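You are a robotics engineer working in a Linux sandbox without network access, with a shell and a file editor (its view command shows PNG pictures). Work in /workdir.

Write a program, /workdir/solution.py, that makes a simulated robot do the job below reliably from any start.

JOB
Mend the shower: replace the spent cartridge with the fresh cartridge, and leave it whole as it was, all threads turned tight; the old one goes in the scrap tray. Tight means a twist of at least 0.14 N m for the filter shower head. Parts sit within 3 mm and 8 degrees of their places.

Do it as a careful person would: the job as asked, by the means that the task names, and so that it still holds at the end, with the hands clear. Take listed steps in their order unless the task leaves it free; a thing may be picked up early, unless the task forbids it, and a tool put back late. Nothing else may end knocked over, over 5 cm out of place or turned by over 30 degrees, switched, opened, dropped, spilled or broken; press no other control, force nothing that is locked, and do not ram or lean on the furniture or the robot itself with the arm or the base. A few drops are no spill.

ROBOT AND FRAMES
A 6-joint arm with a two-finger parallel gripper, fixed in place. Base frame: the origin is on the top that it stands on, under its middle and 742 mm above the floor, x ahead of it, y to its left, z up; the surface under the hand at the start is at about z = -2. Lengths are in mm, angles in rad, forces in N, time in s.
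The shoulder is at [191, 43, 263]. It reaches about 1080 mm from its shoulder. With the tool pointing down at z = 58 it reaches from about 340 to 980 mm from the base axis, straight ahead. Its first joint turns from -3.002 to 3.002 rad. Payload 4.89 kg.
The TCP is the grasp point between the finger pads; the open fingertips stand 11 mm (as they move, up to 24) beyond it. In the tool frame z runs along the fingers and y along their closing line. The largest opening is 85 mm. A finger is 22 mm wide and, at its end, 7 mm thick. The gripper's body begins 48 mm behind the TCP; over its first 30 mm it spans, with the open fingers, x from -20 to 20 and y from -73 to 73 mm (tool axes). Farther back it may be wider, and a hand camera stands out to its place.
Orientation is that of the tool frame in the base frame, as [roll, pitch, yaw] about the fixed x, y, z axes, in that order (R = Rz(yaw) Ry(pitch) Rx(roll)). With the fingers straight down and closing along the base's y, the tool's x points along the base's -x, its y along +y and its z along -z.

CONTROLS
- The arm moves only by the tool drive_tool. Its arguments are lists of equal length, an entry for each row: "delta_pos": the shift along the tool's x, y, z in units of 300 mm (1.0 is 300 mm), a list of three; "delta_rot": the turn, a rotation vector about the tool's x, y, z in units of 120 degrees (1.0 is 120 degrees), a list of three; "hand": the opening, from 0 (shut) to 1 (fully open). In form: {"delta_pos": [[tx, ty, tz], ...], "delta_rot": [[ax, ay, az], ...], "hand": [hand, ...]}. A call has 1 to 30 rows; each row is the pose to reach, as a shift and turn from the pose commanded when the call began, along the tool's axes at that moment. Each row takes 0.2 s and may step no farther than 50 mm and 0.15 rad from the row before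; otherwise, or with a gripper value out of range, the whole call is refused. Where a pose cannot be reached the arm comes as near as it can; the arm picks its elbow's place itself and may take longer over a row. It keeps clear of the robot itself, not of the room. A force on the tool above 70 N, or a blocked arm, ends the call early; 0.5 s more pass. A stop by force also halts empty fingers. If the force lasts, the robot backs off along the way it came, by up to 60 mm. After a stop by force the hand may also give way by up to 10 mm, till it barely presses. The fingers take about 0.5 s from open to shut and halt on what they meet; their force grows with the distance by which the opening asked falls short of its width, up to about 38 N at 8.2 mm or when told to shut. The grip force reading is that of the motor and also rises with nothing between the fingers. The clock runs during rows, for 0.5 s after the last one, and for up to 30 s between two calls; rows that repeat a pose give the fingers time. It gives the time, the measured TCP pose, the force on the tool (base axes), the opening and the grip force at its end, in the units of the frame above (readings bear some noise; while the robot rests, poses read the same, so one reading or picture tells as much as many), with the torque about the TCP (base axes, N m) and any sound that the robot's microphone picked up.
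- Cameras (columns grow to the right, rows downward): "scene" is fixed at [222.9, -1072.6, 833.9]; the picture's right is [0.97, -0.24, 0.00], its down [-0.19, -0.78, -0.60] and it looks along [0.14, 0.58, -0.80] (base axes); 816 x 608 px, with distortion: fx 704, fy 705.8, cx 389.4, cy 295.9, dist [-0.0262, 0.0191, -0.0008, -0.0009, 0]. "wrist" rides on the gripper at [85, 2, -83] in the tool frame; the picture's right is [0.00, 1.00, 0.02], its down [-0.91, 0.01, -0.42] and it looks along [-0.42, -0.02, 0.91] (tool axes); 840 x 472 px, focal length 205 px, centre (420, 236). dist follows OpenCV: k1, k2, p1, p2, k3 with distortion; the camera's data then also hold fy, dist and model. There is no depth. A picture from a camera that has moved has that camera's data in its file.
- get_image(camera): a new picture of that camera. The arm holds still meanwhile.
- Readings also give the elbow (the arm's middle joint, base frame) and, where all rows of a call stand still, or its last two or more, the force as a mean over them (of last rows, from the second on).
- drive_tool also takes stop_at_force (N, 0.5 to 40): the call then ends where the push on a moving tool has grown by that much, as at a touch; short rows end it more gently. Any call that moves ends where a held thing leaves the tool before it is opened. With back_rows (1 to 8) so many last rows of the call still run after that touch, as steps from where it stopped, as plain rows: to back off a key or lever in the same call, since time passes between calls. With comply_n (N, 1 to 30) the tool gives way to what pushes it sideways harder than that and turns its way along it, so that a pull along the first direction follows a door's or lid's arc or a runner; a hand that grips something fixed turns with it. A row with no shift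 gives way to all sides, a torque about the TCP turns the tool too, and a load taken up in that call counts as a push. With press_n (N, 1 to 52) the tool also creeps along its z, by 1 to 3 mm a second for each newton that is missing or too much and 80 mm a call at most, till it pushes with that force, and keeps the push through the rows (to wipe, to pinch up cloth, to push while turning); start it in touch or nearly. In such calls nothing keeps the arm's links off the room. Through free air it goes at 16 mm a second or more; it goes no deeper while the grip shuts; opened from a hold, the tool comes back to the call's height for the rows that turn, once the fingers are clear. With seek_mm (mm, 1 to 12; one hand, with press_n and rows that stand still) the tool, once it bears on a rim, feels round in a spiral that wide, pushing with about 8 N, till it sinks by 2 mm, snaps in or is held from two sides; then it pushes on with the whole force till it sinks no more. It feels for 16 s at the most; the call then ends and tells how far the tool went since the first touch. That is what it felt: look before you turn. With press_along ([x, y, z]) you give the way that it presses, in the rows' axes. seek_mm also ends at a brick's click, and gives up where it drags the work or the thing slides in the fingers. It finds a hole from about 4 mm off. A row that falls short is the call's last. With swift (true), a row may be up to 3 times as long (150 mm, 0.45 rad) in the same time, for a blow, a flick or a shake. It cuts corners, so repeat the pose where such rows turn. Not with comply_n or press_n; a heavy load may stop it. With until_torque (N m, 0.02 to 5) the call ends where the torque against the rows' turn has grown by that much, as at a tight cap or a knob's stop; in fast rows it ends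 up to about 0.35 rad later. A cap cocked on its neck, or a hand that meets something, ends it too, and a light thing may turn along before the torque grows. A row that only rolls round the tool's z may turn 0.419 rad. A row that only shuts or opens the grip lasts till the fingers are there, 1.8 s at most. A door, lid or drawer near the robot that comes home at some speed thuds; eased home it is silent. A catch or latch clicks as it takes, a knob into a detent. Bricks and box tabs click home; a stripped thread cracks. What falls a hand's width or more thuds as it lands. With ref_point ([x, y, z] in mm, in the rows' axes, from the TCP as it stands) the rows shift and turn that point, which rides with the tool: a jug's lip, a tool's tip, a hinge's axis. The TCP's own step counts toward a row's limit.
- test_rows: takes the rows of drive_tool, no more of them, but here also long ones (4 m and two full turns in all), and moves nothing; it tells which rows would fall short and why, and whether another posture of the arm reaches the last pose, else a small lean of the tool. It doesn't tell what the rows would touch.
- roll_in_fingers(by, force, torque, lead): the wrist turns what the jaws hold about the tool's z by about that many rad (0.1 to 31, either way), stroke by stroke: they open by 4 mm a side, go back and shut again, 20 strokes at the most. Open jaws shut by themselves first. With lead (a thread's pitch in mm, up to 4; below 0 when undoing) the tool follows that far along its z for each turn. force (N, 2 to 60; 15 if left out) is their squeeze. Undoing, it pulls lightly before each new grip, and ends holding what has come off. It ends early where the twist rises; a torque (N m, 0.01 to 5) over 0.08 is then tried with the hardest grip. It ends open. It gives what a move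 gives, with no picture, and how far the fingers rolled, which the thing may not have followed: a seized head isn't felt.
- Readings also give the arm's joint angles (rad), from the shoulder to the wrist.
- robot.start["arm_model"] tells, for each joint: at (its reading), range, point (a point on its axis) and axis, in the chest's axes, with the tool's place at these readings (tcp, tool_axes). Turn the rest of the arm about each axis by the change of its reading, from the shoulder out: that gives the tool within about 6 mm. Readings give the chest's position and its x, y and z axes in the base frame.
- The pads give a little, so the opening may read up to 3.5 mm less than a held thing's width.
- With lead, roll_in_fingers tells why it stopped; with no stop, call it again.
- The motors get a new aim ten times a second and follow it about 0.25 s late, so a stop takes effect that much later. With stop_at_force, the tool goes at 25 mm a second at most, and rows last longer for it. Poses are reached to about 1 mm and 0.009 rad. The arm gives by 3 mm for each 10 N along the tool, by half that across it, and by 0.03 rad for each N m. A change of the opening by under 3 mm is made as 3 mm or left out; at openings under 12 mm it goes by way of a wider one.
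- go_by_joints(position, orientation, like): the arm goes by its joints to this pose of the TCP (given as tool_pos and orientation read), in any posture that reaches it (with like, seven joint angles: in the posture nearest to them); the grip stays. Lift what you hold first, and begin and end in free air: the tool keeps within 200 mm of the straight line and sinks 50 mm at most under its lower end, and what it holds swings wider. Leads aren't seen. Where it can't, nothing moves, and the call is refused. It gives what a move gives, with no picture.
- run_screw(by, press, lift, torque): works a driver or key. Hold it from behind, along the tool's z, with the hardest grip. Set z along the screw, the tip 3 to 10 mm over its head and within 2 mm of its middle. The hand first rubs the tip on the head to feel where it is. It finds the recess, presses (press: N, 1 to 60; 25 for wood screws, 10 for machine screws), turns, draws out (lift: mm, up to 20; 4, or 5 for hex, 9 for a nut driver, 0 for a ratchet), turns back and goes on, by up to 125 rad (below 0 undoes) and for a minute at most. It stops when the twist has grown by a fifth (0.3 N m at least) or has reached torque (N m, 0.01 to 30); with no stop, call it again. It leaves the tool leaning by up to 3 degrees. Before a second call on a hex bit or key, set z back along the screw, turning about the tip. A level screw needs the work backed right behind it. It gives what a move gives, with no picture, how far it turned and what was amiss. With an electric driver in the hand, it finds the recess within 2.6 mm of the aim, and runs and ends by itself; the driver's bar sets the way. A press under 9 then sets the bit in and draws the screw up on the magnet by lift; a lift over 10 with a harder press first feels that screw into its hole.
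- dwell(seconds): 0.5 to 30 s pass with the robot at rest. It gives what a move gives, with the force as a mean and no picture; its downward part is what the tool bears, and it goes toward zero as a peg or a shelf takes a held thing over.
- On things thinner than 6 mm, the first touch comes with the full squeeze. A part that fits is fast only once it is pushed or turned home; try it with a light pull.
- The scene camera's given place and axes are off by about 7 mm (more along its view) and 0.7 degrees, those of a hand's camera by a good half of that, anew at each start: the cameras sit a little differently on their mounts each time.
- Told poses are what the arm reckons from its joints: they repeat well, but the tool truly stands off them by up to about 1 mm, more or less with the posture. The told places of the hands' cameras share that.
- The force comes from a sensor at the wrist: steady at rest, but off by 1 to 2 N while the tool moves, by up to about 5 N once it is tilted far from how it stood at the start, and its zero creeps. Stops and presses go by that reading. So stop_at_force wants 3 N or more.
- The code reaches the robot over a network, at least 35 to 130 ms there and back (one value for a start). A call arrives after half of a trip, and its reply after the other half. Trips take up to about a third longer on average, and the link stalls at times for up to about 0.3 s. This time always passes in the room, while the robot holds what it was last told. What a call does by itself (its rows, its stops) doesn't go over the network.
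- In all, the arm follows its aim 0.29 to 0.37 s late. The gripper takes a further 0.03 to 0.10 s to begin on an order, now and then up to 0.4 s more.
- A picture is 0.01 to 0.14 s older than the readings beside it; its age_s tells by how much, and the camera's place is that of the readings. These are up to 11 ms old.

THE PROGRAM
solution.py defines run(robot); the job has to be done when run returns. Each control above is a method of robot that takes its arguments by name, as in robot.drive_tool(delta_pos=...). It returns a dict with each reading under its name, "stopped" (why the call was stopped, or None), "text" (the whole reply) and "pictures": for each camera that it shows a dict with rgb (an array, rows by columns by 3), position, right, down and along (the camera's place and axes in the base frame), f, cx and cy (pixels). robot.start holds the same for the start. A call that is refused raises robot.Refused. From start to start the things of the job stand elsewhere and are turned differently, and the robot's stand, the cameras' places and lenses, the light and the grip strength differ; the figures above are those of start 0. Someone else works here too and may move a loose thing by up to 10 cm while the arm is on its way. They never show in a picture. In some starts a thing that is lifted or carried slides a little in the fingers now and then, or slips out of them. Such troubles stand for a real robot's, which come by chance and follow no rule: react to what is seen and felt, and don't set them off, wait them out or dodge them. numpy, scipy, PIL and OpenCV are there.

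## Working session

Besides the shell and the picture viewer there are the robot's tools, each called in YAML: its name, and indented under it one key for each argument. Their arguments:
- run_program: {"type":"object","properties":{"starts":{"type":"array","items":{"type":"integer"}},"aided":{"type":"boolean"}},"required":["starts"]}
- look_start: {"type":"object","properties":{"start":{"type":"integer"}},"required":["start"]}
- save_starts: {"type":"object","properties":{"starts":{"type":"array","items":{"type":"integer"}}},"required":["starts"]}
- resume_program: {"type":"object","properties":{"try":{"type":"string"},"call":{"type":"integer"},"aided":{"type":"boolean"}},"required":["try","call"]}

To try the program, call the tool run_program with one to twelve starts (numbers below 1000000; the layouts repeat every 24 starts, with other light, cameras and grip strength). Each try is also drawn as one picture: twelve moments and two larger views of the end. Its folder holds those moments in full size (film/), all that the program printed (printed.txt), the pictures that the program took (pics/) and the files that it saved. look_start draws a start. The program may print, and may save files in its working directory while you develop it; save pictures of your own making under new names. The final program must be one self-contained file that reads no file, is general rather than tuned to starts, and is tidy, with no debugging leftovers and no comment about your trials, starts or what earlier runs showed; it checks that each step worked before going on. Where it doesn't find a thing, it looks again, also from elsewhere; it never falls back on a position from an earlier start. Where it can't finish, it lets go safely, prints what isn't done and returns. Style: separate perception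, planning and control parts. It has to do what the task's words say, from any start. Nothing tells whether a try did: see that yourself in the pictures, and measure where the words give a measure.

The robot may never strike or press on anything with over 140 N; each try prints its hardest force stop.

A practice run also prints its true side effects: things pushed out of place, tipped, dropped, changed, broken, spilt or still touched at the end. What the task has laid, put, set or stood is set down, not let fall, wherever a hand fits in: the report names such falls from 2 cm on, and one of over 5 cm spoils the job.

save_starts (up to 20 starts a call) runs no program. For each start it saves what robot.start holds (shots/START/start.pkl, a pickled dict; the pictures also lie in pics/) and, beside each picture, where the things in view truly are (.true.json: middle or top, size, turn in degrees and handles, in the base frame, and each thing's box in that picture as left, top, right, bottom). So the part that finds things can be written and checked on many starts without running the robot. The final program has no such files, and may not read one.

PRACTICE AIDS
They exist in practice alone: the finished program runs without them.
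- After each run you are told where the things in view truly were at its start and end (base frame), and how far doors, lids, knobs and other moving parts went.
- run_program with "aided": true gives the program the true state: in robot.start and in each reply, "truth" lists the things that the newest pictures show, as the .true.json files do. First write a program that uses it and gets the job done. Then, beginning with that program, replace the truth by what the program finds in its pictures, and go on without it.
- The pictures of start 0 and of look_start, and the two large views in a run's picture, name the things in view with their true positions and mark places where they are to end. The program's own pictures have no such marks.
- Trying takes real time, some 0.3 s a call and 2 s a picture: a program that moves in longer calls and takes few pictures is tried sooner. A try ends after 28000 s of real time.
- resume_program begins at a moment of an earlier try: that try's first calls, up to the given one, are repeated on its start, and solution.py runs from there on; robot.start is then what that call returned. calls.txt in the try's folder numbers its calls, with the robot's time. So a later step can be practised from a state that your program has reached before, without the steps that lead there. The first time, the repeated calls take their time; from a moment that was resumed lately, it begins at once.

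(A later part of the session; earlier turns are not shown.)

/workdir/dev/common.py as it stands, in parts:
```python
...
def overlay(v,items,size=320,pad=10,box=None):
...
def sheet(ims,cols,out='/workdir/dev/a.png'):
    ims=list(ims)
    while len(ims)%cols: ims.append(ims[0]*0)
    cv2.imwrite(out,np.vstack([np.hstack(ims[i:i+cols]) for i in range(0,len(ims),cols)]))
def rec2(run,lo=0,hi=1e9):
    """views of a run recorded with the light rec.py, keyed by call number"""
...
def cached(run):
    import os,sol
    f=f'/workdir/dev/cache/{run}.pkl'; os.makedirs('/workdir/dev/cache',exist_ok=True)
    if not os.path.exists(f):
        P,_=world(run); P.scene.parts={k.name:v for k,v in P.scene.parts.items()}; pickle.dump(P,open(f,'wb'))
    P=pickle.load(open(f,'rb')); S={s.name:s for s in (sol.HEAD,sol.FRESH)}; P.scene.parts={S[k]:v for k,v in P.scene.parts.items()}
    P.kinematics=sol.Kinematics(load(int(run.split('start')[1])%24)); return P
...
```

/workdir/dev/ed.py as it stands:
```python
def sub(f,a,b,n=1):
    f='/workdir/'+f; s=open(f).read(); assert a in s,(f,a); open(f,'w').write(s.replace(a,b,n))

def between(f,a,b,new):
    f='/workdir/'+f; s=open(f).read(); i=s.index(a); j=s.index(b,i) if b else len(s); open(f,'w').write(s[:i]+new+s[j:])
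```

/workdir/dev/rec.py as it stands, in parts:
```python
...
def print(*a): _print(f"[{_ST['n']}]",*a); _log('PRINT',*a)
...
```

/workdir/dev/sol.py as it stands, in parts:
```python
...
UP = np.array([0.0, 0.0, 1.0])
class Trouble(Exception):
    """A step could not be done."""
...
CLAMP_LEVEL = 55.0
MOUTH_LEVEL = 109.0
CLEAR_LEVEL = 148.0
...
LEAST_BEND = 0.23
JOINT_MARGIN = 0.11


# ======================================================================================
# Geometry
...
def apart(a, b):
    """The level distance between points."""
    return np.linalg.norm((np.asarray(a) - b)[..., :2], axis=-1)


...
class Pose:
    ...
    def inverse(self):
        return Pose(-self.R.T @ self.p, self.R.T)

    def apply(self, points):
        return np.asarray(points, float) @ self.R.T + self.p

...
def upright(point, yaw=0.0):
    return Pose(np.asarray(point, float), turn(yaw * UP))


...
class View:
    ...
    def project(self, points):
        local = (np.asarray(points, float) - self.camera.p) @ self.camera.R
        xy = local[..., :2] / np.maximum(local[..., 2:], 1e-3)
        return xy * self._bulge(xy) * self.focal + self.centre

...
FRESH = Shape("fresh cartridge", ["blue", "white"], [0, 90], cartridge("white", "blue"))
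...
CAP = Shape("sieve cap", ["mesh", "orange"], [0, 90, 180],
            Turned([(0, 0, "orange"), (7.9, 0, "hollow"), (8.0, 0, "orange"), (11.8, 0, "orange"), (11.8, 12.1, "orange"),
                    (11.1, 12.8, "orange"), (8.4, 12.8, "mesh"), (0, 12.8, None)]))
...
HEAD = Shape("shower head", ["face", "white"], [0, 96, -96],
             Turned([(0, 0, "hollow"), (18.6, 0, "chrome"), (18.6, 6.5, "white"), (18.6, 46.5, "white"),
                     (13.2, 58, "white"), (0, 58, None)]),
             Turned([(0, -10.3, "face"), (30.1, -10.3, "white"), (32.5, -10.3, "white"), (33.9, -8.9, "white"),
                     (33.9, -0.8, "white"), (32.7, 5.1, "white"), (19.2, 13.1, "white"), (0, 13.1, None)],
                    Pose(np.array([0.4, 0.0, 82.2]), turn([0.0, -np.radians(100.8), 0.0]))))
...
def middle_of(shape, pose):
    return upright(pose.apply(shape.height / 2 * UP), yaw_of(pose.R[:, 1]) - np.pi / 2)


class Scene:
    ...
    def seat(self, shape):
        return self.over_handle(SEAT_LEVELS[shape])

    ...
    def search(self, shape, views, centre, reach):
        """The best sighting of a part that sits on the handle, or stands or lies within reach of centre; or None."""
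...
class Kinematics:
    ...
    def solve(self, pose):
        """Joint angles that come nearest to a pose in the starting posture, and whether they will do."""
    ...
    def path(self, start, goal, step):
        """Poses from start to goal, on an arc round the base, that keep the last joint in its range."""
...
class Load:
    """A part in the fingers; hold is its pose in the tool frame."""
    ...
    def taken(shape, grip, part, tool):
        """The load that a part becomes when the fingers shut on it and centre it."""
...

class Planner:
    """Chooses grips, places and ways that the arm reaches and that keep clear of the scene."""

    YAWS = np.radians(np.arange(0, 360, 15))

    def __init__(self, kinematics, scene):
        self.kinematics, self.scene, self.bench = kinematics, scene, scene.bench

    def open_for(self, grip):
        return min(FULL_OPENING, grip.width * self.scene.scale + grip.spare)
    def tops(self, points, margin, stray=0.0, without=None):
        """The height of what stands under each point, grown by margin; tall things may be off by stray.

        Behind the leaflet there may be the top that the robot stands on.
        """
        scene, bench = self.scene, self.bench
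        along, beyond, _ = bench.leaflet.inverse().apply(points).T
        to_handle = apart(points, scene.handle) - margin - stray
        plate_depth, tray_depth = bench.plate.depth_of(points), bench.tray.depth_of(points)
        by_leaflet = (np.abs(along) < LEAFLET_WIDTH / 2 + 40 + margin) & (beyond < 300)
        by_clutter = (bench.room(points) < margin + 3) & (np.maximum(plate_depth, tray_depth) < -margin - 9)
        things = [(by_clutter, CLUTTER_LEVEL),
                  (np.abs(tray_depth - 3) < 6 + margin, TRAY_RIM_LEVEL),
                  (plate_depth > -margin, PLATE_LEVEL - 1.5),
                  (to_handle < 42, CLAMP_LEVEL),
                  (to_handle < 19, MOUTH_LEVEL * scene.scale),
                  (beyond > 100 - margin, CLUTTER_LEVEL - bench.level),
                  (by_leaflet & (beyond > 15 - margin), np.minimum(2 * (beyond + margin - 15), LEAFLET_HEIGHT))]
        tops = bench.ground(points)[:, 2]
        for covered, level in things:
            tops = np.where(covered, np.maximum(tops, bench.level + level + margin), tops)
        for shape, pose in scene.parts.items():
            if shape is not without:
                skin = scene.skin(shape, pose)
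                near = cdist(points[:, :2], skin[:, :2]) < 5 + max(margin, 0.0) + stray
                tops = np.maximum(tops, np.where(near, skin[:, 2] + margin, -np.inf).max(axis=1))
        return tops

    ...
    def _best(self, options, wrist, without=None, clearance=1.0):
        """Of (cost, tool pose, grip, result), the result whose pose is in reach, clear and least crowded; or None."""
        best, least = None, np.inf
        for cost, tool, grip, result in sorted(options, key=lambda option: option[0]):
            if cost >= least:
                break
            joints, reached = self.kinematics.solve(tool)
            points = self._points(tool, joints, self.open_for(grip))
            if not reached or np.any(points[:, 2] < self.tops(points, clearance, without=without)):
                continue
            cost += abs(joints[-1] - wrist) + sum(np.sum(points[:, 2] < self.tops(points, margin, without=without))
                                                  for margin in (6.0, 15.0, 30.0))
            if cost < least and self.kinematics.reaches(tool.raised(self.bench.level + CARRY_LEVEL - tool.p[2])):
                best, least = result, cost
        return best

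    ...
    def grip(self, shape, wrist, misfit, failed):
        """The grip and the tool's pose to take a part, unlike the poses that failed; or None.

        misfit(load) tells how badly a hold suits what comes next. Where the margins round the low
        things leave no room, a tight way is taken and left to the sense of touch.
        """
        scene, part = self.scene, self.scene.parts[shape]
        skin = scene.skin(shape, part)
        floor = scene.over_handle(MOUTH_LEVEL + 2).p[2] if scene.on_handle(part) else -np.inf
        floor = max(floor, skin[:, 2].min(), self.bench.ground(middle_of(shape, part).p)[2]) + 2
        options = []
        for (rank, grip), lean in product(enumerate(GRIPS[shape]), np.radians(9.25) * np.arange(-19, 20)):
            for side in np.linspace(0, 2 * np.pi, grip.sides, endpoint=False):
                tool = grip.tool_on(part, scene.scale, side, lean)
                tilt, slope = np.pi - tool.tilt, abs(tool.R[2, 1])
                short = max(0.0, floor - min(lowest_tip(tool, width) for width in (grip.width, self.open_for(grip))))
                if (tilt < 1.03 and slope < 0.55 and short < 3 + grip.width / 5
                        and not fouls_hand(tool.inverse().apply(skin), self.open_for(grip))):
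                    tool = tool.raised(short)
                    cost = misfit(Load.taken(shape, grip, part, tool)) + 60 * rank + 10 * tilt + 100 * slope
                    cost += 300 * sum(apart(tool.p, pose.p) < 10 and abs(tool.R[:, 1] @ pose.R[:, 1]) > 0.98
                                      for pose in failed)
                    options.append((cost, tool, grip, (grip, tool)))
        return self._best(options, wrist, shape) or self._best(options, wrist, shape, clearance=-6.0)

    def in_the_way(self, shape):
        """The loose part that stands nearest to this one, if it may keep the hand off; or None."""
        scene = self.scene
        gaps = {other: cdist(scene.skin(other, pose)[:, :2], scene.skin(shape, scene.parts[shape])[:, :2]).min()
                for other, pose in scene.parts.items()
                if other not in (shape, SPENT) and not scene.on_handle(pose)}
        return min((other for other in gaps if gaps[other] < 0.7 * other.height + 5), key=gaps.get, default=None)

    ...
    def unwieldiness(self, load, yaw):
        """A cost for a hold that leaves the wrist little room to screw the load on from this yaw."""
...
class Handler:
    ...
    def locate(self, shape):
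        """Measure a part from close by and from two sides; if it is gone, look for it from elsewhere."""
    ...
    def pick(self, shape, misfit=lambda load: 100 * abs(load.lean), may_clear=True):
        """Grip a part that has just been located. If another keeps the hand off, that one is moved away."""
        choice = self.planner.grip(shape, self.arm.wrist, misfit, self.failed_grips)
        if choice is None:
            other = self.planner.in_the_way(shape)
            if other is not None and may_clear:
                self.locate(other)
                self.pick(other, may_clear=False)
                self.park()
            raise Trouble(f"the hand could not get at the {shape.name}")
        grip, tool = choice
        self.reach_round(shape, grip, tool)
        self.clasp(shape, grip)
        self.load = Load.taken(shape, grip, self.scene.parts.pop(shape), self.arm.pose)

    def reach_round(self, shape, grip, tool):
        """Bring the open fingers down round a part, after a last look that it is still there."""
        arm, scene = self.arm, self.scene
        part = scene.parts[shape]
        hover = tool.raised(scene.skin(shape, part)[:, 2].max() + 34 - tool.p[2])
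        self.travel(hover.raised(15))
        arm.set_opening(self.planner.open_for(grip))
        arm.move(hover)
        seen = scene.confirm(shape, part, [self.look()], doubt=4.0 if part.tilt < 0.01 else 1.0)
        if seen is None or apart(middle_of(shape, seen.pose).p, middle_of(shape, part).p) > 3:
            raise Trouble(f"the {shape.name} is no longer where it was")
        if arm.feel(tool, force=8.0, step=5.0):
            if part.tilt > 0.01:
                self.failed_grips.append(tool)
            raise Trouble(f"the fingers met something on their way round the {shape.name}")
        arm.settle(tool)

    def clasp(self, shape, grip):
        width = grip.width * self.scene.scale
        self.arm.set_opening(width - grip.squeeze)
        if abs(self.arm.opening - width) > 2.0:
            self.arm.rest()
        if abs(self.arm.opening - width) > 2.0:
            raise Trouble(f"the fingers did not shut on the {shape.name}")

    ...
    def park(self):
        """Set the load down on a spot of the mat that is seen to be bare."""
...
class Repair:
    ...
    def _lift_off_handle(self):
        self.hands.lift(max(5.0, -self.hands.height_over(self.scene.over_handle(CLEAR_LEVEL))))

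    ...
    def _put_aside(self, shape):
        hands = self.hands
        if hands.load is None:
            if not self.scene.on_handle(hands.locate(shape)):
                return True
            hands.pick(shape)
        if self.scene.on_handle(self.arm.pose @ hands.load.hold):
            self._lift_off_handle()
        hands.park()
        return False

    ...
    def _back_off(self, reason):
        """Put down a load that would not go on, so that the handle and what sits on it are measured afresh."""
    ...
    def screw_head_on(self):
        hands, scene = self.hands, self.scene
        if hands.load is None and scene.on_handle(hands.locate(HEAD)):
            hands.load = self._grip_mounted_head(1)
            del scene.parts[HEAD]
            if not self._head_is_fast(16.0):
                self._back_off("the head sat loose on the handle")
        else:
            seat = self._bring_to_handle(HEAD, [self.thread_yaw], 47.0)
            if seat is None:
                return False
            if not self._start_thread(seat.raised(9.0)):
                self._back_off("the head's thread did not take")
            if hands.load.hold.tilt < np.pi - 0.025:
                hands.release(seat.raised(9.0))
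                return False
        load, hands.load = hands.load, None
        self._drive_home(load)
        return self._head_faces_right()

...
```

View /workdir/dev/a.png

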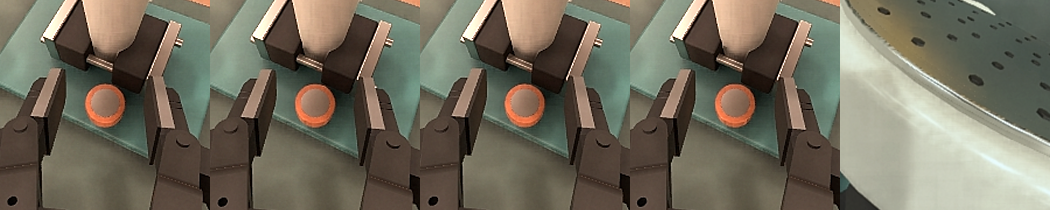

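```bash
cd /workdir && cat > /tmp/e1.py <<'E'
import sys; sys.path.insert(0,'dev')
from ed import *
P='src/55_plan.py'; H='src/75_hands.py'; J='src/90_job.py'; S='src/40_scene.py'; C='src/05_const.py'
sub(P,'''(to_handle < 42, CLAMP_LEVEL),''','''(by_clamp, CLAMP_LEVEL),''')
sub(P,'''        by_leaflet = (np''','''        in_clamp = upright(scene.handle, bench.plate.yaw).inverse().apply(points)[:, :2]
        by_clamp = np.linalg.norm(np.maximum(np.abs(in_clamp) - CLAMP_SPAN + 8, 0), axis=1) < 8 + margin + stray
        by_leaflet = (np''')
sub(C,'MOUTH_LEVEL =','CLAMP_SPAN = np.array([43.0, 25.0])\nMOUTH_LEVEL =')
sub(P,'''                    cost += 300 * sum(apart(tool.p, pose.p) < 10 and abs(tool.R[:, 1] @ pose.R[:, 1]) > 0.98
                                      for pose in failed)
''','''                    cost += 300 * sum(sameness(tool, pose) for pose in failed)
''')
sub(P,'''class Planner:
''','''def sameness(tool, other):
    """How alike two gripping poses are: one half for the same closing line, the other for the same turn about it."""
    _, closing, pointing = np.sum(tool.R * other.R, axis=0)
    if apart(tool.apply(16 * UP), other.apply(16 * UP)) > 12 or abs(closing) < 0.98:
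        return 0.0
    return 1.0 if min(closing, pointing) > 0.93 else 0.5


class Planner:
''')
sub(P,'''            cost += abs(joints[-1] - wrist) + sum(np.sum(points[:, 2] < self.tops(points, margin, without=without))
                                                  for margin in (6.0, 15.0, 30.0))
''','''            cost += abs(joints[-1] - wrist) + 300 * np.maximum(np.abs(joints[[2, 4]]) - EASY_BENDS, 0).sum()
            cost += sum(weight * np.sum(points[:, 2] < self.tops(points, margin, without=without))
                        for margin, weight in ((1.0, 20), (6.0, 1), (15.0, 1), (30.0, 1)))
''')
sub(C,'JOINT_MARGIN = 0.11\n','JOINT_MARGIN = 0.11\n# Bent farther than this, elbow and wrist may bring the hand against the robot.\nEASY_BENDS = np.array([2.4, 2.1])\n')
between(H,'        choice = self.planner.grip(shape, self.arm.wrist, misfit, self.failed_grips)','        self.load = Load.taken(','''        place = middle_of(shape, self.scene.parts[shape]).p
        failed = [tool for where, tool in self.failed_grips if apart(where, place) < 15]
        choice = self.planner.grip(shape, self.arm.wrist, misfit, failed)
        other = self.planner.in_the_way(shape) if may_clear and (choice is None or len(failed) > 1) else None
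        if other is not None:
            self.locate(other)
            self.pick(other, may_clear=False)
            self.park()
            raise Trouble(f"the {other.name} stood in the way to the {shape.name}")
        if choice is None:
            raise Trouble(f"the hand cannot get at the {shape.name}")
        grip, tool = choice
        try:
            self.reach_round(shape, grip, tool)
            self.clasp(shape, grip)
        except Trouble:
            self.failed_grips.append((place, tool))
            raise
''')
sub(H,'''            if part.tilt > 0.01:
                self.failed_grips.append(tool)
''','')
sub(J,'''                self._back_off("the head sat loose on the handle")
''','''                self._lift_off_handle()
                return False
''')
E
python /tmp/e1.py && dev/build.sh && cat > dev/tgc.py <<'E'
from common import *
from sol import *
import re,os
ims=[]
for run,sh in (('033_start75',CAP),('033_start85',CAP),('033_start67',FRESH)):
    t=open(f'/workdir/runs/{run}/trace.txt').read(); P=cached(run); s=P.scene
    n=int(re.findall(r'\[(\d+) \d+s\] PRINT Stopped',t)[0])
    VV=rec2(run,n-45,n); V=[v for v in VV.values() if 'locate/' in v.tag][-4:-2]; T={}
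    for v in VV.values(): T.update(v.truth)
    if sh is CAP: k=T['filter shower head']; s.parts[HEAD]=upright([*k['centre'][:2],k['foot_top_z'][0]],np.radians(k['yaw']-90)); s.parts[FRESH]=s.seat(FRESH)
    else: del s.parts[HEAD]
    c=np.array([x for k,x in T.items() if sh.name in k and 'goal' not in k][0]['centre'])
    s.parts[sh]=s.search(sh,V,c,60).pose; failed=[]; print(run,getattr(P.in_the_way(sh),'name',None))
    for i in range(3):
        ch=P.grip(sh,0,lambda l:200*abs(l.lean)+P.unwieldiness(l,0),failed)
        if not ch: print('  none'); break
        g,tool=ch; failed.append(tool); print('  ',g.level,g.spare,tool.p,'tilt %.0f'%(180-np.degrees(tool.tilt)),tool.R[:,1],P.kinematics.solve(tool)[0][[2,4]])
    v=V[0]; F=upright(s.handle,s.bench.plate.yaw); box=v.project(F.apply([[a*CLAMP_SPAN[0],b*CLAMP_SPAN[1],CLAMP_LEVEL] for a,b in ((1,1),(1,-1),(-1,-1),(-1,1))]))
    v.rgb=cv2.polylines(v.rgb.copy(),[box.round().astype(np.int32)],True,(0,255,0)); ims.append(overlay(v,[],size=300,pad=25,box=box))
sheet(ims,3)
E
python dev/tgc.py
```

```text
033_start75 None
   6.5 18.0 [ 252.34 -459.03   42.13] tilt 37 [-0.07 -1.    0.  ] [1.93 2.14]
   6.5 18.0 [ 252.34 -459.03   42.13] tilt 37 [0.07 1.   0.  ] [1.93 2.14]
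   6.5 18.0 [ 252.34 -459.03   42.13] tilt 37 [-0.07 -1.    0.  ] [1.93 2.14]
033_start85 shower head
   6.5 18.0 [867.34 113.3  -76.27] tilt 9 [0.72 0.7  0.  ] [0.91 1.46]
   6.5 18.0 [868.17 114.7  -76.27] tilt 9 [-0.27 -0.96  0.  ] [0.83 1.53]
   6.5 18.0 [870.47 112.39 -75.46] tilt 19 [-0.51 -0.86  0.  ] [0.62 1.43]
033_start67 None
   74 20 [ 285.01 -305.74   35.73] tilt 32 [ 0.95 -0.3  -0.04] [2.62 2.01]
   74 20 [ 286.83 -313.91   39.28] tilt 18 [ 0.91 -0.28 -0.3 ] [2.35 1.85]
   74 20 [ 278.99 -311.46   37.57] tilt 14 [ 0.93 -0.3   0.22] [2.65 1.41]
```

View /workdir/dev/a.png

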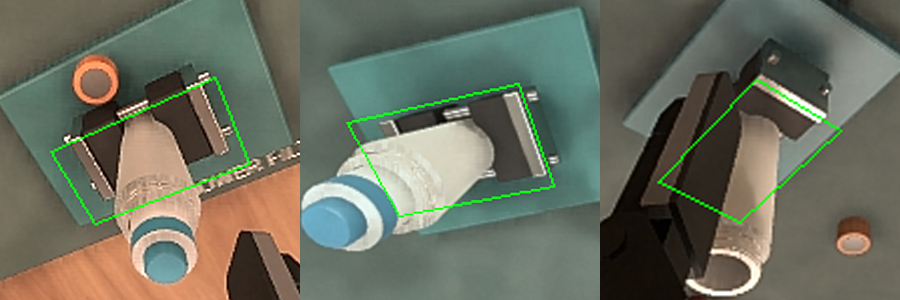

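```bash
cd /workdir && wc -l src/*.py solution.py && cat dev/build.sh
```

```text
    34 src/00_head.py
    59 src/05_const.py
    95 src/10_geom.py
   179 src/20_view.py
    64 src/25_calib.py
   132 src/30_shapes.py
   152 src/35_fit.py
   329 src/40_scene.py
   106 src/50_kin.py
   295 src/55_plan.py
    82 src/70_arm.py
   241 src/75_hands.py
   308 src/90_job.py
  2076 solution.py
  4152 total
#!/bin/bash
# build.sh [extra dev files] -> solution.py, dev/sol.py
cd /workdir; cat src/*.py > dev/sol.py; cat dev/sol.py "$@" > solution.py
```

```bash
cd /workdir && cat src/90_job.py
```

```text
# ======================================================================================
# The job
# ======================================================================================

class Repair:
    """The steps of the repair. Each is repeated till a look or a feel shows that it is done."""

    def __init__(self, arm):
        self.arm = arm
        self.hands = Handler(arm)
        self.scene = None
        self.undone = 0.0
        self.least_undoing = LEAST_UNDOING
        self.restarts = 0
        self.thread_yaw = None

    def survey(self):
        self.hands.survey()
        self.scene = self.hands.scene
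        self.thread_yaw = self.scene.parts[HEAD].yaw
        return True

    def _grip_mounted_head(self, way):
        """Grip the head on the handle from the side that leaves the wrist most room to turn that way."""
        arm, kinematics, scene, grip = self.arm, self.arm.kinematics, self.scene, GRIPS[HEAD][0]
        head = upright(at_height(scene.handle, scene.parts[HEAD].p[2]), scene.parts[HEAD].yaw)
        place = head.apply((grip.level * scene.scale + grip.depth) * UP)
        sides = filter(kinematics.reaches, (Pose(place, pointing_down(head.yaw + flip)) for flip in (0, np.pi)))
        tool = min(sides, key=lambda side: way * kinematics.solve(side)[0][-1], default=None)
        if tool is None:
            raise Trouble("the head is out of the arm's reach")
        arm.set_opening(FULL_OPENING)
        if np.linalg.norm(arm.pose.p - place) < 8 and arm.pose.tilt > np.pi - 0.03:
            arm.roll(kinematics.solve(tool)[0][-1] - kinematics.solve(arm.pose)[0][-1])
            arm.settle(tool)
        else:
            self.hands.reach_round(HEAD, grip, tool)
        self.hands.clasp(HEAD, grip)
        return Load.taken(HEAD, grip, head, arm.pose)

    def _room_to_turn(self, way):
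        return self.arm.kinematics.limits[-1, 1] - 0.03 - way * self.arm.wrist

    def _head_is_fast(self, rise):
        """Whether the gripped head holds against a light pull."""
        return self.arm.feel(self.arm.pose.raised(rise), force=6.0)

    def _undo_head(self):
        """Undo the head with a light pull, at last in short steps; returns the yaw at which it came free."""
        arm, scene = self.arm, self.scene
        load, risen, yaw = self._grip_mounted_head(-1), 0.0, scene.parts[HEAD].yaw
        while risen < 2.5:
            if self.undone > MOST_UNDOING:
                raise Trouble("the head does not come off")
            if self._room_to_turn(-1) < 0.14:
                if not self._head_is_fast(7.0):
                    break
                load, risen = self._grip_mounted_head(-1), 0.0
            angle = np.clip(self.least_undoing - self.undone, 0.14, self._room_to_turn(-1))
            expected = arm.pose.p[2] + angle * THREAD_PITCH / (2 * np.pi)
            arm.roll(-angle, step=min(0.25, 0.6 * angle), press_n=4, press_along=[0, 0, -1])
            self.undone += angle
            scene.parts[HEAD] = arm.pose @ load.hold
            risen = max(0.0, risen + arm.pose.p[2] - expected - 0.55)
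            if not risen:
                yaw = scene.parts[HEAD].yaw
        del scene.parts[HEAD]
        self.hands.load = load
        self.least_undoing = max(LEAST_UNDOING, self.undone - 1.5)
        return yaw

    def _lift_off_handle(self):
        self.hands.lift(max(5.0, -self.hands.height_over(self.scene.over_handle(CLEAR_LEVEL))))

    def unscrew_head(self):
        scene = self.scene
        if scene.on_handle(self.hands.locate(HEAD)):
            self.thread_yaw = self._undo_head() + THREAD_LEAD_IN
        scene.parts.update({CAP: scene.seat(CAP), SPENT: scene.seat(SPENT)})
        return True

    def _put_aside(self, shape):
        hands = self.hands
        if hands.load is None:
            if not self.scene.on_handle(hands.locate(shape)):
                return True
            hands.pick(shape)
        if self.scene.on_handle(self.arm.pose @ hands.load.hold):
            self._lift_off_handle()
        hands.park()
        return False

    def put_head_aside(self):
        return self._put_aside(HEAD)

    def put_cap_aside(self):
        return self._put_aside(CAP)

    def scrap_spent_cartridge(self):
        hands, scene, bench = self.hands, self.scene, self.scene.bench
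        if hands.load is None:
            part = hands.locate(SPENT)
            if not scene.on_handle(part) and not scene.in_tray(SPENT):
                hands.locate_tray()
            if scene.in_tray(SPENT):
                return True
            leans = hands.planner.laying_leans(SPENT) or [0.0]
            hands.pick(SPENT, lambda load: 200 * np.abs(np.subtract(leans, load.lean)).min())
            if scene.on_handle(part):
                hands.lift(-hands.height_over(scene.over_handle(MOUTH_LEVEL + 8)))
        target = hands.planner.into_tray(hands.load, self.arm.wrist)
        if bench.tray_has_moved(scene.mask_head(hands.carry_over(target, 85.0))):
            hands.locate_tray()
            target = hands.planner.into_tray(hands.load, self.arm.wrist)
            hands.carry_over(target, 40.0)
        hands.set_down(target)
        return False

    def _is_seated(self, shape):
        if self.hands.load is not None:
            return False
        part = self.hands.locate(shape)
        return self.scene.on_handle(part) and abs(part.p[2] - self.scene.seat(shape).p[2]) < 4

    def _bring_to_handle(self, shape, yaws, gap):
        """Carry a located part to gap over its seat, and return its seated pose.

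        If the hand can't seat it in the hold that it got, it is stood on the mat instead.
        """
        hands, scene, planner = self.hands, self.scene, self.hands.planner
        if hands.load is None:
            hands.pick(shape, lambda load: 200 * abs(load.lean) + planner.unwieldiness(load, yaws[0]))
            hands.lift(10.0)
        seat = planner.onto_handle(hands.load, yaws, self.arm.wrist)
        if seat is not None:
            view = hands.look_under(hands.load.tool_for(seat.raised(gap + 16)))
            if scene.stack_has_changed([view]) and scene.stack_has_changed(hands.look_round(scene.handle)):
                self._back_off("the handle is not as it was left")
            if hands.load.fit_to_seat:
                hands.carry_over(seat, gap)
                return seat
        hands.park()
        return None

    def _back_off(self, reason):
        """Put down a load that would not go on, so that the handle and what sits on it are measured afresh."""
        hands = self.hands
        hands.recover()
        if hands.load is None:
            raise Trouble(reason)
        hands.park()
        hands.locate_clamp()
        raise Setback(reason)

    def insert_fresh_cartridge(self):
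        arm, hands, scene = self.arm, self.hands, self.scene
        if self._is_seated(FRESH):
            return True
        depth = scene.scale * (MOUTH_LEVEL - SEAT_LEVELS[FRESH])
        seat = self._bring_to_handle(FRESH, Planner.YAWS, depth + 6)
        if seat is not None:
            if hands.lower(seat.raised(depth), 6.0, beyond=10.0) is not None:
                arm.rest(press_n=5, seek_mm=4)
            if not arm.feel(arm.pose.raised(7 - hands.height_over(seat)), force=10.0, step=4.0):
                arm.feel(arm.pose.raised(-12))
            if abs(hands.height_over(seat)) > 15:
                self._back_off("the fresh cartridge did not go into the handle")
            hands.release(seat)
        return False

    def refit_cap(self):
        hands = self.hands
        if self._is_seated(CAP):
            return True
        seat = self._bring_to_handle(CAP, Planner.YAWS, 11.0)
        if seat is not None:
            height = hands.lower(seat, 11.0)
            if height is not None and height > 3:
                self.arm.rest(press_n=4, seek_mm=3)
            if hands.height_over(seat) > 3:
                self._back_off("the sieve cap did not go onto the cartridge")
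            hands.release(seat)
        return False

    def screw_head_on(self):
        hands, scene = self.hands, self.scene
        if hands.load is None and scene.on_handle(hands.locate(HEAD)):
            hands.load = self._grip_mounted_head(1)
            del scene.parts[HEAD]
            if not self._head_is_fast(16.0):
                self._lift_off_handle()
                return False
        else:
            seat = self._bring_to_handle(HEAD, [self.thread_yaw], 47.0)
            if seat is None:
                return False
            if not self._start_thread(seat.raised(9.0)):
                self._back_off("the head's thread did not take")
            if hands.load.hold.tilt < np.pi - 0.025:
                hands.release(seat.raised(9.0))
                return False
        load, hands.load = hands.load, None
        self._drive_home(load)
        return self._head_faces_right()

    def _start_thread(self, start):
        """Set the head on its thread, feeling round if it catches on the rim; tells whether the thread took."""
        arm, hands = self.arm, self.hands
        hands.lower(start, 38.0, beyond=8.0, step=1.6)
        for width in (0, 2, 4):
            if width:
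                arm.feel(arm.pose.raised(-12))
                arm.rest(press_n=5, seek_mm=width)
            if self._head_is_fast(7.0):
                return hands.height_over(start) < 6
        return False

    def _drive_home(self, load):
        """Turn the head on: briskly nearly as far as it was undone, then slowly, and in small steps once it binds."""
        arm, scene = self.arm, self.scene
        turned, binding = 0.0, 0
        while True:
            scene.parts[HEAD] = arm.pose @ load.hold
            room = self._room_to_turn(1)
            if turned > MOST_UNDOING:
                raise Trouble("the head does not come tight")
            if room < 0.1:
                load = self._grip_mounted_head(1)
                turned += 0.1
            elif binding:
                arm.roll(0.01)
                binding -= 1
                if arm.twist > HOME_TWIST:
                    arm.rest()
                    if arm.twist > 1.5 * TIGHT_TWIST:
                        break
            else:
                angle, step = (min(room, self.undone - 1.2), 0.2) if self.undone > 1.4 else (room, 0.06)
                before = arm.wrist
                arm.roll(min(angle, 28 * step), step=step, press_n=5, until_torque=0.12)
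                self.undone -= arm.wrist - before
                turned += max(arm.wrist - before, 0.5)
                binding = 70 * bool(arm.stopped)
        arm.set_opening(FULL_OPENING)
        arm.move(arm.pose.raised(70), step=15.0)
        if not self._is_seated(HEAD):
            raise Trouble("the head came tight short of its seat")

    def _head_faces_right(self):
        """Whether the tight head is in line with the clamp. If not, it comes off to start its thread elsewhere."""
        bench = self.scene.bench
        with suppress(Trouble):
            bench.plate = bench.find_plate(self.hands.look_round(self.scene.handle))
        askew = wrap(self.scene.parts[HEAD].yaw + np.pi / 2 - bench.plate.yaw, np.pi)
        if abs(askew) < MOST_ASKEW:
            return True
        if self.restarts == MOST_RESTARTS:
            print(f"The head is tight, but {np.degrees(abs(askew)):.0f} degrees out of line with the clamp.")
            return True
        self.restarts, self.undone = self.restarts + 1, 0.0
        self._undo_head()
        self.thread_yaw -= askew
        self._lift_off_handle()
        return False

    def _carry_out(self, step, shape):
        hands = self.hands
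        if hands.load is not None and hands.load.shape is not shape:
            hands.park()
        if not any(step() for _ in range(10)):
            raise Trouble("it did not work out")

    def _work_through(self, steps):
        """Take the steps off the list as they are done. After a mishap, try again."""
        done, mishaps = [], Counter()
        while steps:
            try:
                self._carry_out(*steps[0])
                done.append(steps.pop(0))
            except Trouble as trouble:
                mishaps[steps[0]] += 1
                if mishaps[steps[0]] > MOST_MISHAPS:
                    raise
                print(f"Trying again: {trouble}.")
                if isinstance(trouble, Setback):
                    steps.insert(0, done.pop())
                if self.scene is not None:
                    self.hands.recover()

    def run(self):
        steps = [(self.survey, None), (self.unscrew_head, HEAD), (self.put_head_aside, HEAD), (self.put_cap_aside, CAP),
                 (self.scrap_spent_cartridge, SPENT), (self.insert_fresh_cartridge, FRESH), (self.refit_cap, CAP),
                 (self.screw_head_on, HEAD)]
        try:
            self._work_through(steps)
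            print("The shower is mended.")
        except Trouble as trouble:
            undone = ", ".join(step.__name__.replace("_", " ") for step, _ in steps)
            print(f"Stopped because {trouble}. Not done: {undone}.")
        try:
            if self.scene is not None:
                self.hands.withdraw()
        except Trouble as trouble:
            print(f"The hand could not withdraw: {trouble}.")


def run(robot):
    Repair(Arm(robot)).run()
```

```bash
cd /workdir && cat src/75_hands.py src/70_arm.py
```

```text
class Handler:
    """Looks for parts, picks them up, carries them and sets them down."""

    def __init__(self, arm):
        self.arm = arm
        self.load = self.lost = None
        self.correction = self.scene = self.planner = None
        self.failed_grips = []

    def look(self):
        """A view from the wrist, with gripper and load masked; notes how the load sits in the fingers."""
        view = self.arm.picture().mount(self.correction, self.arm.opening)
        if self.load is not None:
            self.load = replace(self.load, hold=self.scene.in_hand(self.load.shape, self.load.hold, view))
            view.hide(self.scene.skin(self.load.shape, view.tool @ self.load.hold))
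        return view

    def look_from(self, pose):
        self.travel(pose)
        return self.look()

    def _pictures_from(self, poses):
        views = []
        for pose in poses:
            self.arm.move(pose)
            views.append(self.arm.picture())
        return views

    def _find_mat(self):
        arm, kinematics = self.arm, self.arm.kinematics
        start = arm.pose
        mat = guess_mat(arm.picture("scene"))
        for swing in (0.0, -0.4, 0.4, -0.8, 0.8):
            pose = start.turned(turn(swing * UP), kinematics.base).raised(60)
            if mat is None and kinematics.reaches(pose):
                mat = guess_mat(self._pictures_from([pose])[0])
        if mat is None:
            raise Trouble("the mat with the shower is not seen")
        over = at_height(mat.centre, max(start.p[2], mat.centre[2] + SURVEY_LEVEL))
        for roll in (0.0, 1.2, -1.2):
            pose = kinematics.within_reach(Pose(over, pointing_down(kinematics.easy_yaw(over) + roll)))
            closer = guess_mat(self._pictures_from([pose])[0])
            if closer is not None:
                return closer
        return mat

    def survey(self):
        """Calibrate the wrist camera and map the bench."""
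        kinematics = self.arm.kinematics
        rough = self._find_mat()
        views = self._pictures_from(kinematics.survey_poses(rough))
        self.correction, points = calibrate(views)
        bench = Bench([view.mount(self.correction, FULL_OPENING) for view in views], points, rough)
        views += self._pictures_from(kinematics.poses_round(at_height(bench.plate.centre, bench.level + CLOSE_LEVEL)))
        self.correction, points = calibrate(views)
        bench = Bench([view.mount(self.correction, FULL_OPENING) for view in views], points, bench.mat)
        self.scene = Scene(bench, views[-4:])
        self.planner = Planner(kinematics, self.scene)
        fresh = self.scene.search(FRESH, views[:4] + views[-4:], bench.mat.centre, bench.mat.length / 2)
        self.scene.parts[FRESH] = fresh.pose if fresh else self._hunt(FRESH, bench.mat.centre)

    def travel(self, goal):
        self.arm.move(*self.planner.route(self.arm.pose, goal, self.arm.opening, self.load))

    def look_under(self, pose):
        """A view of what is under a pose of the tool, from so far beside it that no load hides it."""
        aside = upright([-45.0 * (self.load is not None), 0.0, 0.0])
        return self.look_from(self.arm.kinematics.within_reach(pose @ aside))

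    def look_round(self, place):
        poses = self.arm.kinematics.poses_round(at_height(place, self.scene.bench.level + CLOSE_LEVEL))
        return [self.look_under(pose) for pose in poses]

    def locate_tray(self):
        bench = self.scene.bench
        bench.tray = bench.find_tray(self.look_round(bench.tray.centre))

    def locate_clamp(self):
        bench = self.scene.bench
        for _ in range(2):
            before = bench.plate.centre
            views = self.look_round(before)
            if not self.scene.handle_has_moved(views):
                break
            bench.plate = bench.find_plate(views)
            if apart(before, bench.plate.centre) < 15:
                break
        self.scene.find_handle(views)

    def _hunt(self, shape, near):
        """Look for a part from high over one place after another."""
        best = None
        for place in self.planner.lookouts(near):
            best = best_of([best, self.scene.search(shape, self.look_round(place), place, 240.0)])
            if best is not None and best.support > SURE_SUPPORT:
                break
        if best is None:
            raise Trouble(f"the {shape.name} is not seen anywhere")
        return best.pose

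    def locate(self, shape):
        """Measure a part from close by and from two sides; if it is gone, look for it from elsewhere."""
        scene = self.scene
        self.arm.set_opening(FULL_OPENING)
        for attempt in range(5):
            if self.lost is shape:
                scene.parts[shape], self.lost = self._hunt(shape, scene.parts[shape].p), None
            expected = scene.parts[shape]
            views = [self.look_from(pose) for pose in self.planner.viewpoints(shape, expected, self.arm.wrist)]
            if attempt == 0 and scene.on_handle(expected) and not scene.confirm(shape, expected, views):
                self.locate_clamp()
                continue
            part = scene.find(shape, views, expected)
            if part is None:
                self.lost = shape
                continue
            scene.parts[shape] = part
            if apart(middle_of(shape, part).p, middle_of(shape, expected).p) < 30:
                if scene.on_handle(part) and part.tilt < 0.01:
                    scene.handle = at_height(part.p, scene.bench.level)
                return part
        raise Trouble(f"the {shape.name} is not seen clearly")

    def pick(self, shape, misfit=lambda load: 100 * abs(load.lean), may_clear=True):
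        """Grip a part that has just been located. If another keeps the hand off, that one is moved away."""
        place = middle_of(shape, self.scene.parts[shape]).p
        failed = [tool for where, tool in self.failed_grips if apart(where, place) < 15]
        choice = self.planner.grip(shape, self.arm.wrist, misfit, failed)
        other = self.planner.in_the_way(shape) if may_clear and (choice is None or len(failed) > 1) else None
        if other is not None:
            self.locate(other)
            self.pick(other, may_clear=False)
            self.park()
            raise Trouble(f"the {other.name} stood in the way to the {shape.name}")
        if choice is None:
            raise Trouble(f"the hand cannot get at the {shape.name}")
        grip, tool = choice
        try:
            self.reach_round(shape, grip, tool)
            self.clasp(shape, grip)
        except Trouble:
            self.failed_grips.append((place, tool))
            raise
        self.load = Load.taken(shape, grip, self.scene.parts.pop(shape), self.arm.pose)

    def reach_round(self, shape, grip, tool):
        """Bring the open fingers down round a part, after a last look that it is still there."""
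        arm, scene = self.arm, self.scene
        part = scene.parts[shape]
        hover = tool.raised(scene.skin(shape, part)[:, 2].max() + 34 - tool.p[2])
        self.travel(hover.raised(15))
        arm.set_opening(self.planner.open_for(grip))
        arm.move(hover)
        seen = scene.confirm(shape, part, [self.look()], doubt=4.0 if part.tilt < 0.01 else 1.0)
        if seen is None or apart(middle_of(shape, seen.pose).p, middle_of(shape, part).p) > 3:
            raise Trouble(f"the {shape.name} is no longer where it was")
        if arm.feel(tool, force=8.0, step=5.0):
            raise Trouble(f"the fingers met something on their way round the {shape.name}")
        arm.settle(tool)

    def clasp(self, shape, grip):
        width = grip.width * self.scene.scale
        self.arm.set_opening(width - grip.squeeze)
        if abs(self.arm.opening - width) > 2.0:
            self.arm.rest()
        if abs(self.arm.opening - width) > 2.0:
            raise Trouble(f"the fingers did not shut on the {shape.name}")

    def lift(self, by):
        if self.arm.feel(self.arm.pose.raised(by), force=25.0, step=5.0):
            raise Trouble(f"the {self.load.shape.name} did not come along ({self.arm.stopped})")

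    def carry_over(self, target, gap):
        """Bring the load over a pose, with room to spare should it have slid; returns the view there."""
        return self.look_from(self.load.tool_for(target.raised(gap + 16)))

    def lower(self, target, gap, beyond=6.0, step=1.2):
        """From gap over a pose, lower the load by feel; returns how far over it the load came to bear, or None."""
        self.arm.settle(self.load.tool_for(target.raised(gap)), self.load.hold.p)
        if self.arm.feel(self.arm.pose.raised(-gap - beyond), step=step):
            return self.height_over(target)
        return None

    def height_over(self, target):
        return (self.arm.pose @ self.load.hold).p[2] - target.p[2]

    def release(self, resting):
        """Let the load go, to come to rest at this pose, and draw the fingers off it."""
        arm, load = self.arm, self.load
        self.scene.parts[load.shape], self.load = resting, None
        arm.set_opening(self.planner.open_for(GRIPS[load.shape][0] if resting.tilt < 0.3 else load.grip))
        arm.move(arm.pose.raised(self.scene.skin(load.shape, resting)[:, 2].max() + 50 - arm.pose.p[2]), step=15.0)

    def set_down(self, target):
        shape = self.load.shape
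        if self.lower(target, 8.0, beyond=32.0) is None:
            raise Trouble(f"the {shape.name} found nothing to stand on")
        if shape.round:
            middle = middle_of(shape, target).p
            tilt = min(shape.rests, key=lambda rest: abs(rest - target.tilt))
            target = shape.resting(self.scene.bench.ground(middle), self.scene.scale, yaw_of(target.axis), tilt)
        self.release(target)

    def park(self):
        """Set the load down on a spot of the mat that is seen to be bare."""
        shunned = []
        for _ in range(4):
            target = self.planner.parking(self.load, self.arm.wrist, shunned)
            if self.scene.bench.is_bare(target.p, 35.0, self.carry_over(target, 95.0)):
                return self.set_down(target)
            shunned.append(target.p)
        raise Trouble(f"no bare spot is seen for the {self.load.shape.name}")

    def recover(self):
        """After a mishap: note whether the load is still held, and rise into free air."""
        arm, load = self.arm, self.load
        arm.rest()
        if load and arm.opening < load.grip.width * self.scene.scale - 2.0:
            below = self.scene.bench.ground(middle_of(load.shape, arm.pose @ load.hold).p)
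            self.scene.parts[load.shape] = upright(below)
            self.load, self.lost = None, load.shape
        if self.load is None:
            arm.set_opening(max(arm.opening + 10, 45.0))
        rise = self.planner.safe_height(arm.pose, arm.opening, self.load) - arm.pose.p[2]
        if rise > 0:
            arm.feel(arm.kinematics.within_reach(arm.pose.raised(rise)), force=15.0, step=5.0)

    def withdraw(self):
        """Put down whatever is held, if need be just where it is, and rise clear of the bench."""
        arm, level = self.arm, self.scene.bench.level
        try:
            self.recover()
            if self.load is not None:
                self.park()
        except Trouble:
            if self.load is not None:
                arm.feel(arm.pose.raised(level - arm.pose.p[2]), step=3.0)
                self.release(arm.pose @ self.load.hold)
        self.travel(arm.kinematics.within_reach(arm.pose.raised(level + SURVEY_LEVEL + 30 - arm.pose.p[2])))


# ======================================================================================
# Control
# ======================================================================================

class Arm:
    """Moves in the base frame, on top of the robot's rows in the tool frame."""

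    def __init__(self, robot):
        self.robot = robot
        self.kinematics = Kinematics(robot.start)
        self.asked_opening = FULL_OPENING
        self._note(robot.start)

    def _note(self, reply):
        self.pose = Pose(np.array(reply["tool_pos"], float),
                         Rotation.from_euler("xyz", reply["orientation"]).as_matrix())
        self.wrist = float(reply["joint angles"][-1])
        self.twist = float(reply["wrist_torque"][2])
        self.opening = float(reply["opening"])
        self.stopped = reply["stopped"]

    def picture(self, camera="wrist"):
        return View(self.robot.get_image(camera=camera)["pictures"][camera], self.pose)

    def _rows(self, shifts, turns, **options):
        try:
            reply = self.robot.drive_tool(delta_pos=(np.asarray(shifts, float) / 300).tolist(),
                                          delta_rot=(np.asarray(turns, float) / np.radians(120)).tolist(),
                                          hand=[self.asked_opening / FULL_OPENING] * len(shifts), **options)
        except self.robot.Refused as refusal:
            raise Trouble(f"a move was refused ({refusal})") from refusal
        self._note(reply)
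        if any(key.startswith("out of reach") for key in reply):
            raise Trouble("a move fell short")

    def rest(self, rows=2, **options):
        self._rows(np.zeros((rows, 3)), np.zeros((rows, 3)), **options)

    def set_opening(self, opening):
        opening = float(np.clip(opening, 0, FULL_OPENING))
        if opening != self.asked_opening:
            self.asked_opening = opening
            self.rest(3)

    def roll(self, angle, advance=0.0, step=0.4, **options):
        """Turn about the tool's z while going along it by advance."""
        share = np.linspace(0, 1, int(abs(angle) / step) + 2)[1:, None]
        self._rows(share * advance * UP, share * angle * UP, **options)

    def _follow(self, poses, **options):
        """Go through the poses; tells whether the tool was stopped on the way."""
        origin = self.pose
        for first in range(0, len(poses), 21):
            rows = [origin.inverse() @ pose for pose in poses[first:first + 21]]
            self._rows([row.p for row in rows], [rotvec_of(row.R) for row in rows], **options)
            if self.stopped:
                return True
            origin = origin @ rows[-1]
        return False

    def move(self, *corners, step=40.0):
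        """A move through free air."""
        poses, last = [], self.pose
        for corner in corners:
            poses += self.kinematics.path(last, corner, step) + [corner]
            last = corner
        if self._follow(poses + [last]):
            raise Trouble(f"a move was cut short ({self.stopped})")

    def settle(self, goal, point=np.zeros(3)):
        """A short move through free air, corrected till a point that rides with the tool is in place."""
        for _ in range(3):
            miss = self.pose.apply(point) - goal.apply(point)
            if np.linalg.norm(miss * [1, 1, 0.5]) < 0.55 and np.linalg.norm(rotvec_of(goal.R.T @ self.pose.R)) < 0.012:
                break
            self.move(goal, step=20.0)

    def feel(self, goal, force=4.0, step=1.2):
        """A slow move that ends at a touch; tells whether there was one."""
        return self._follow(self.kinematics.path(self.pose, goal, step), stop_at_force=force)
```

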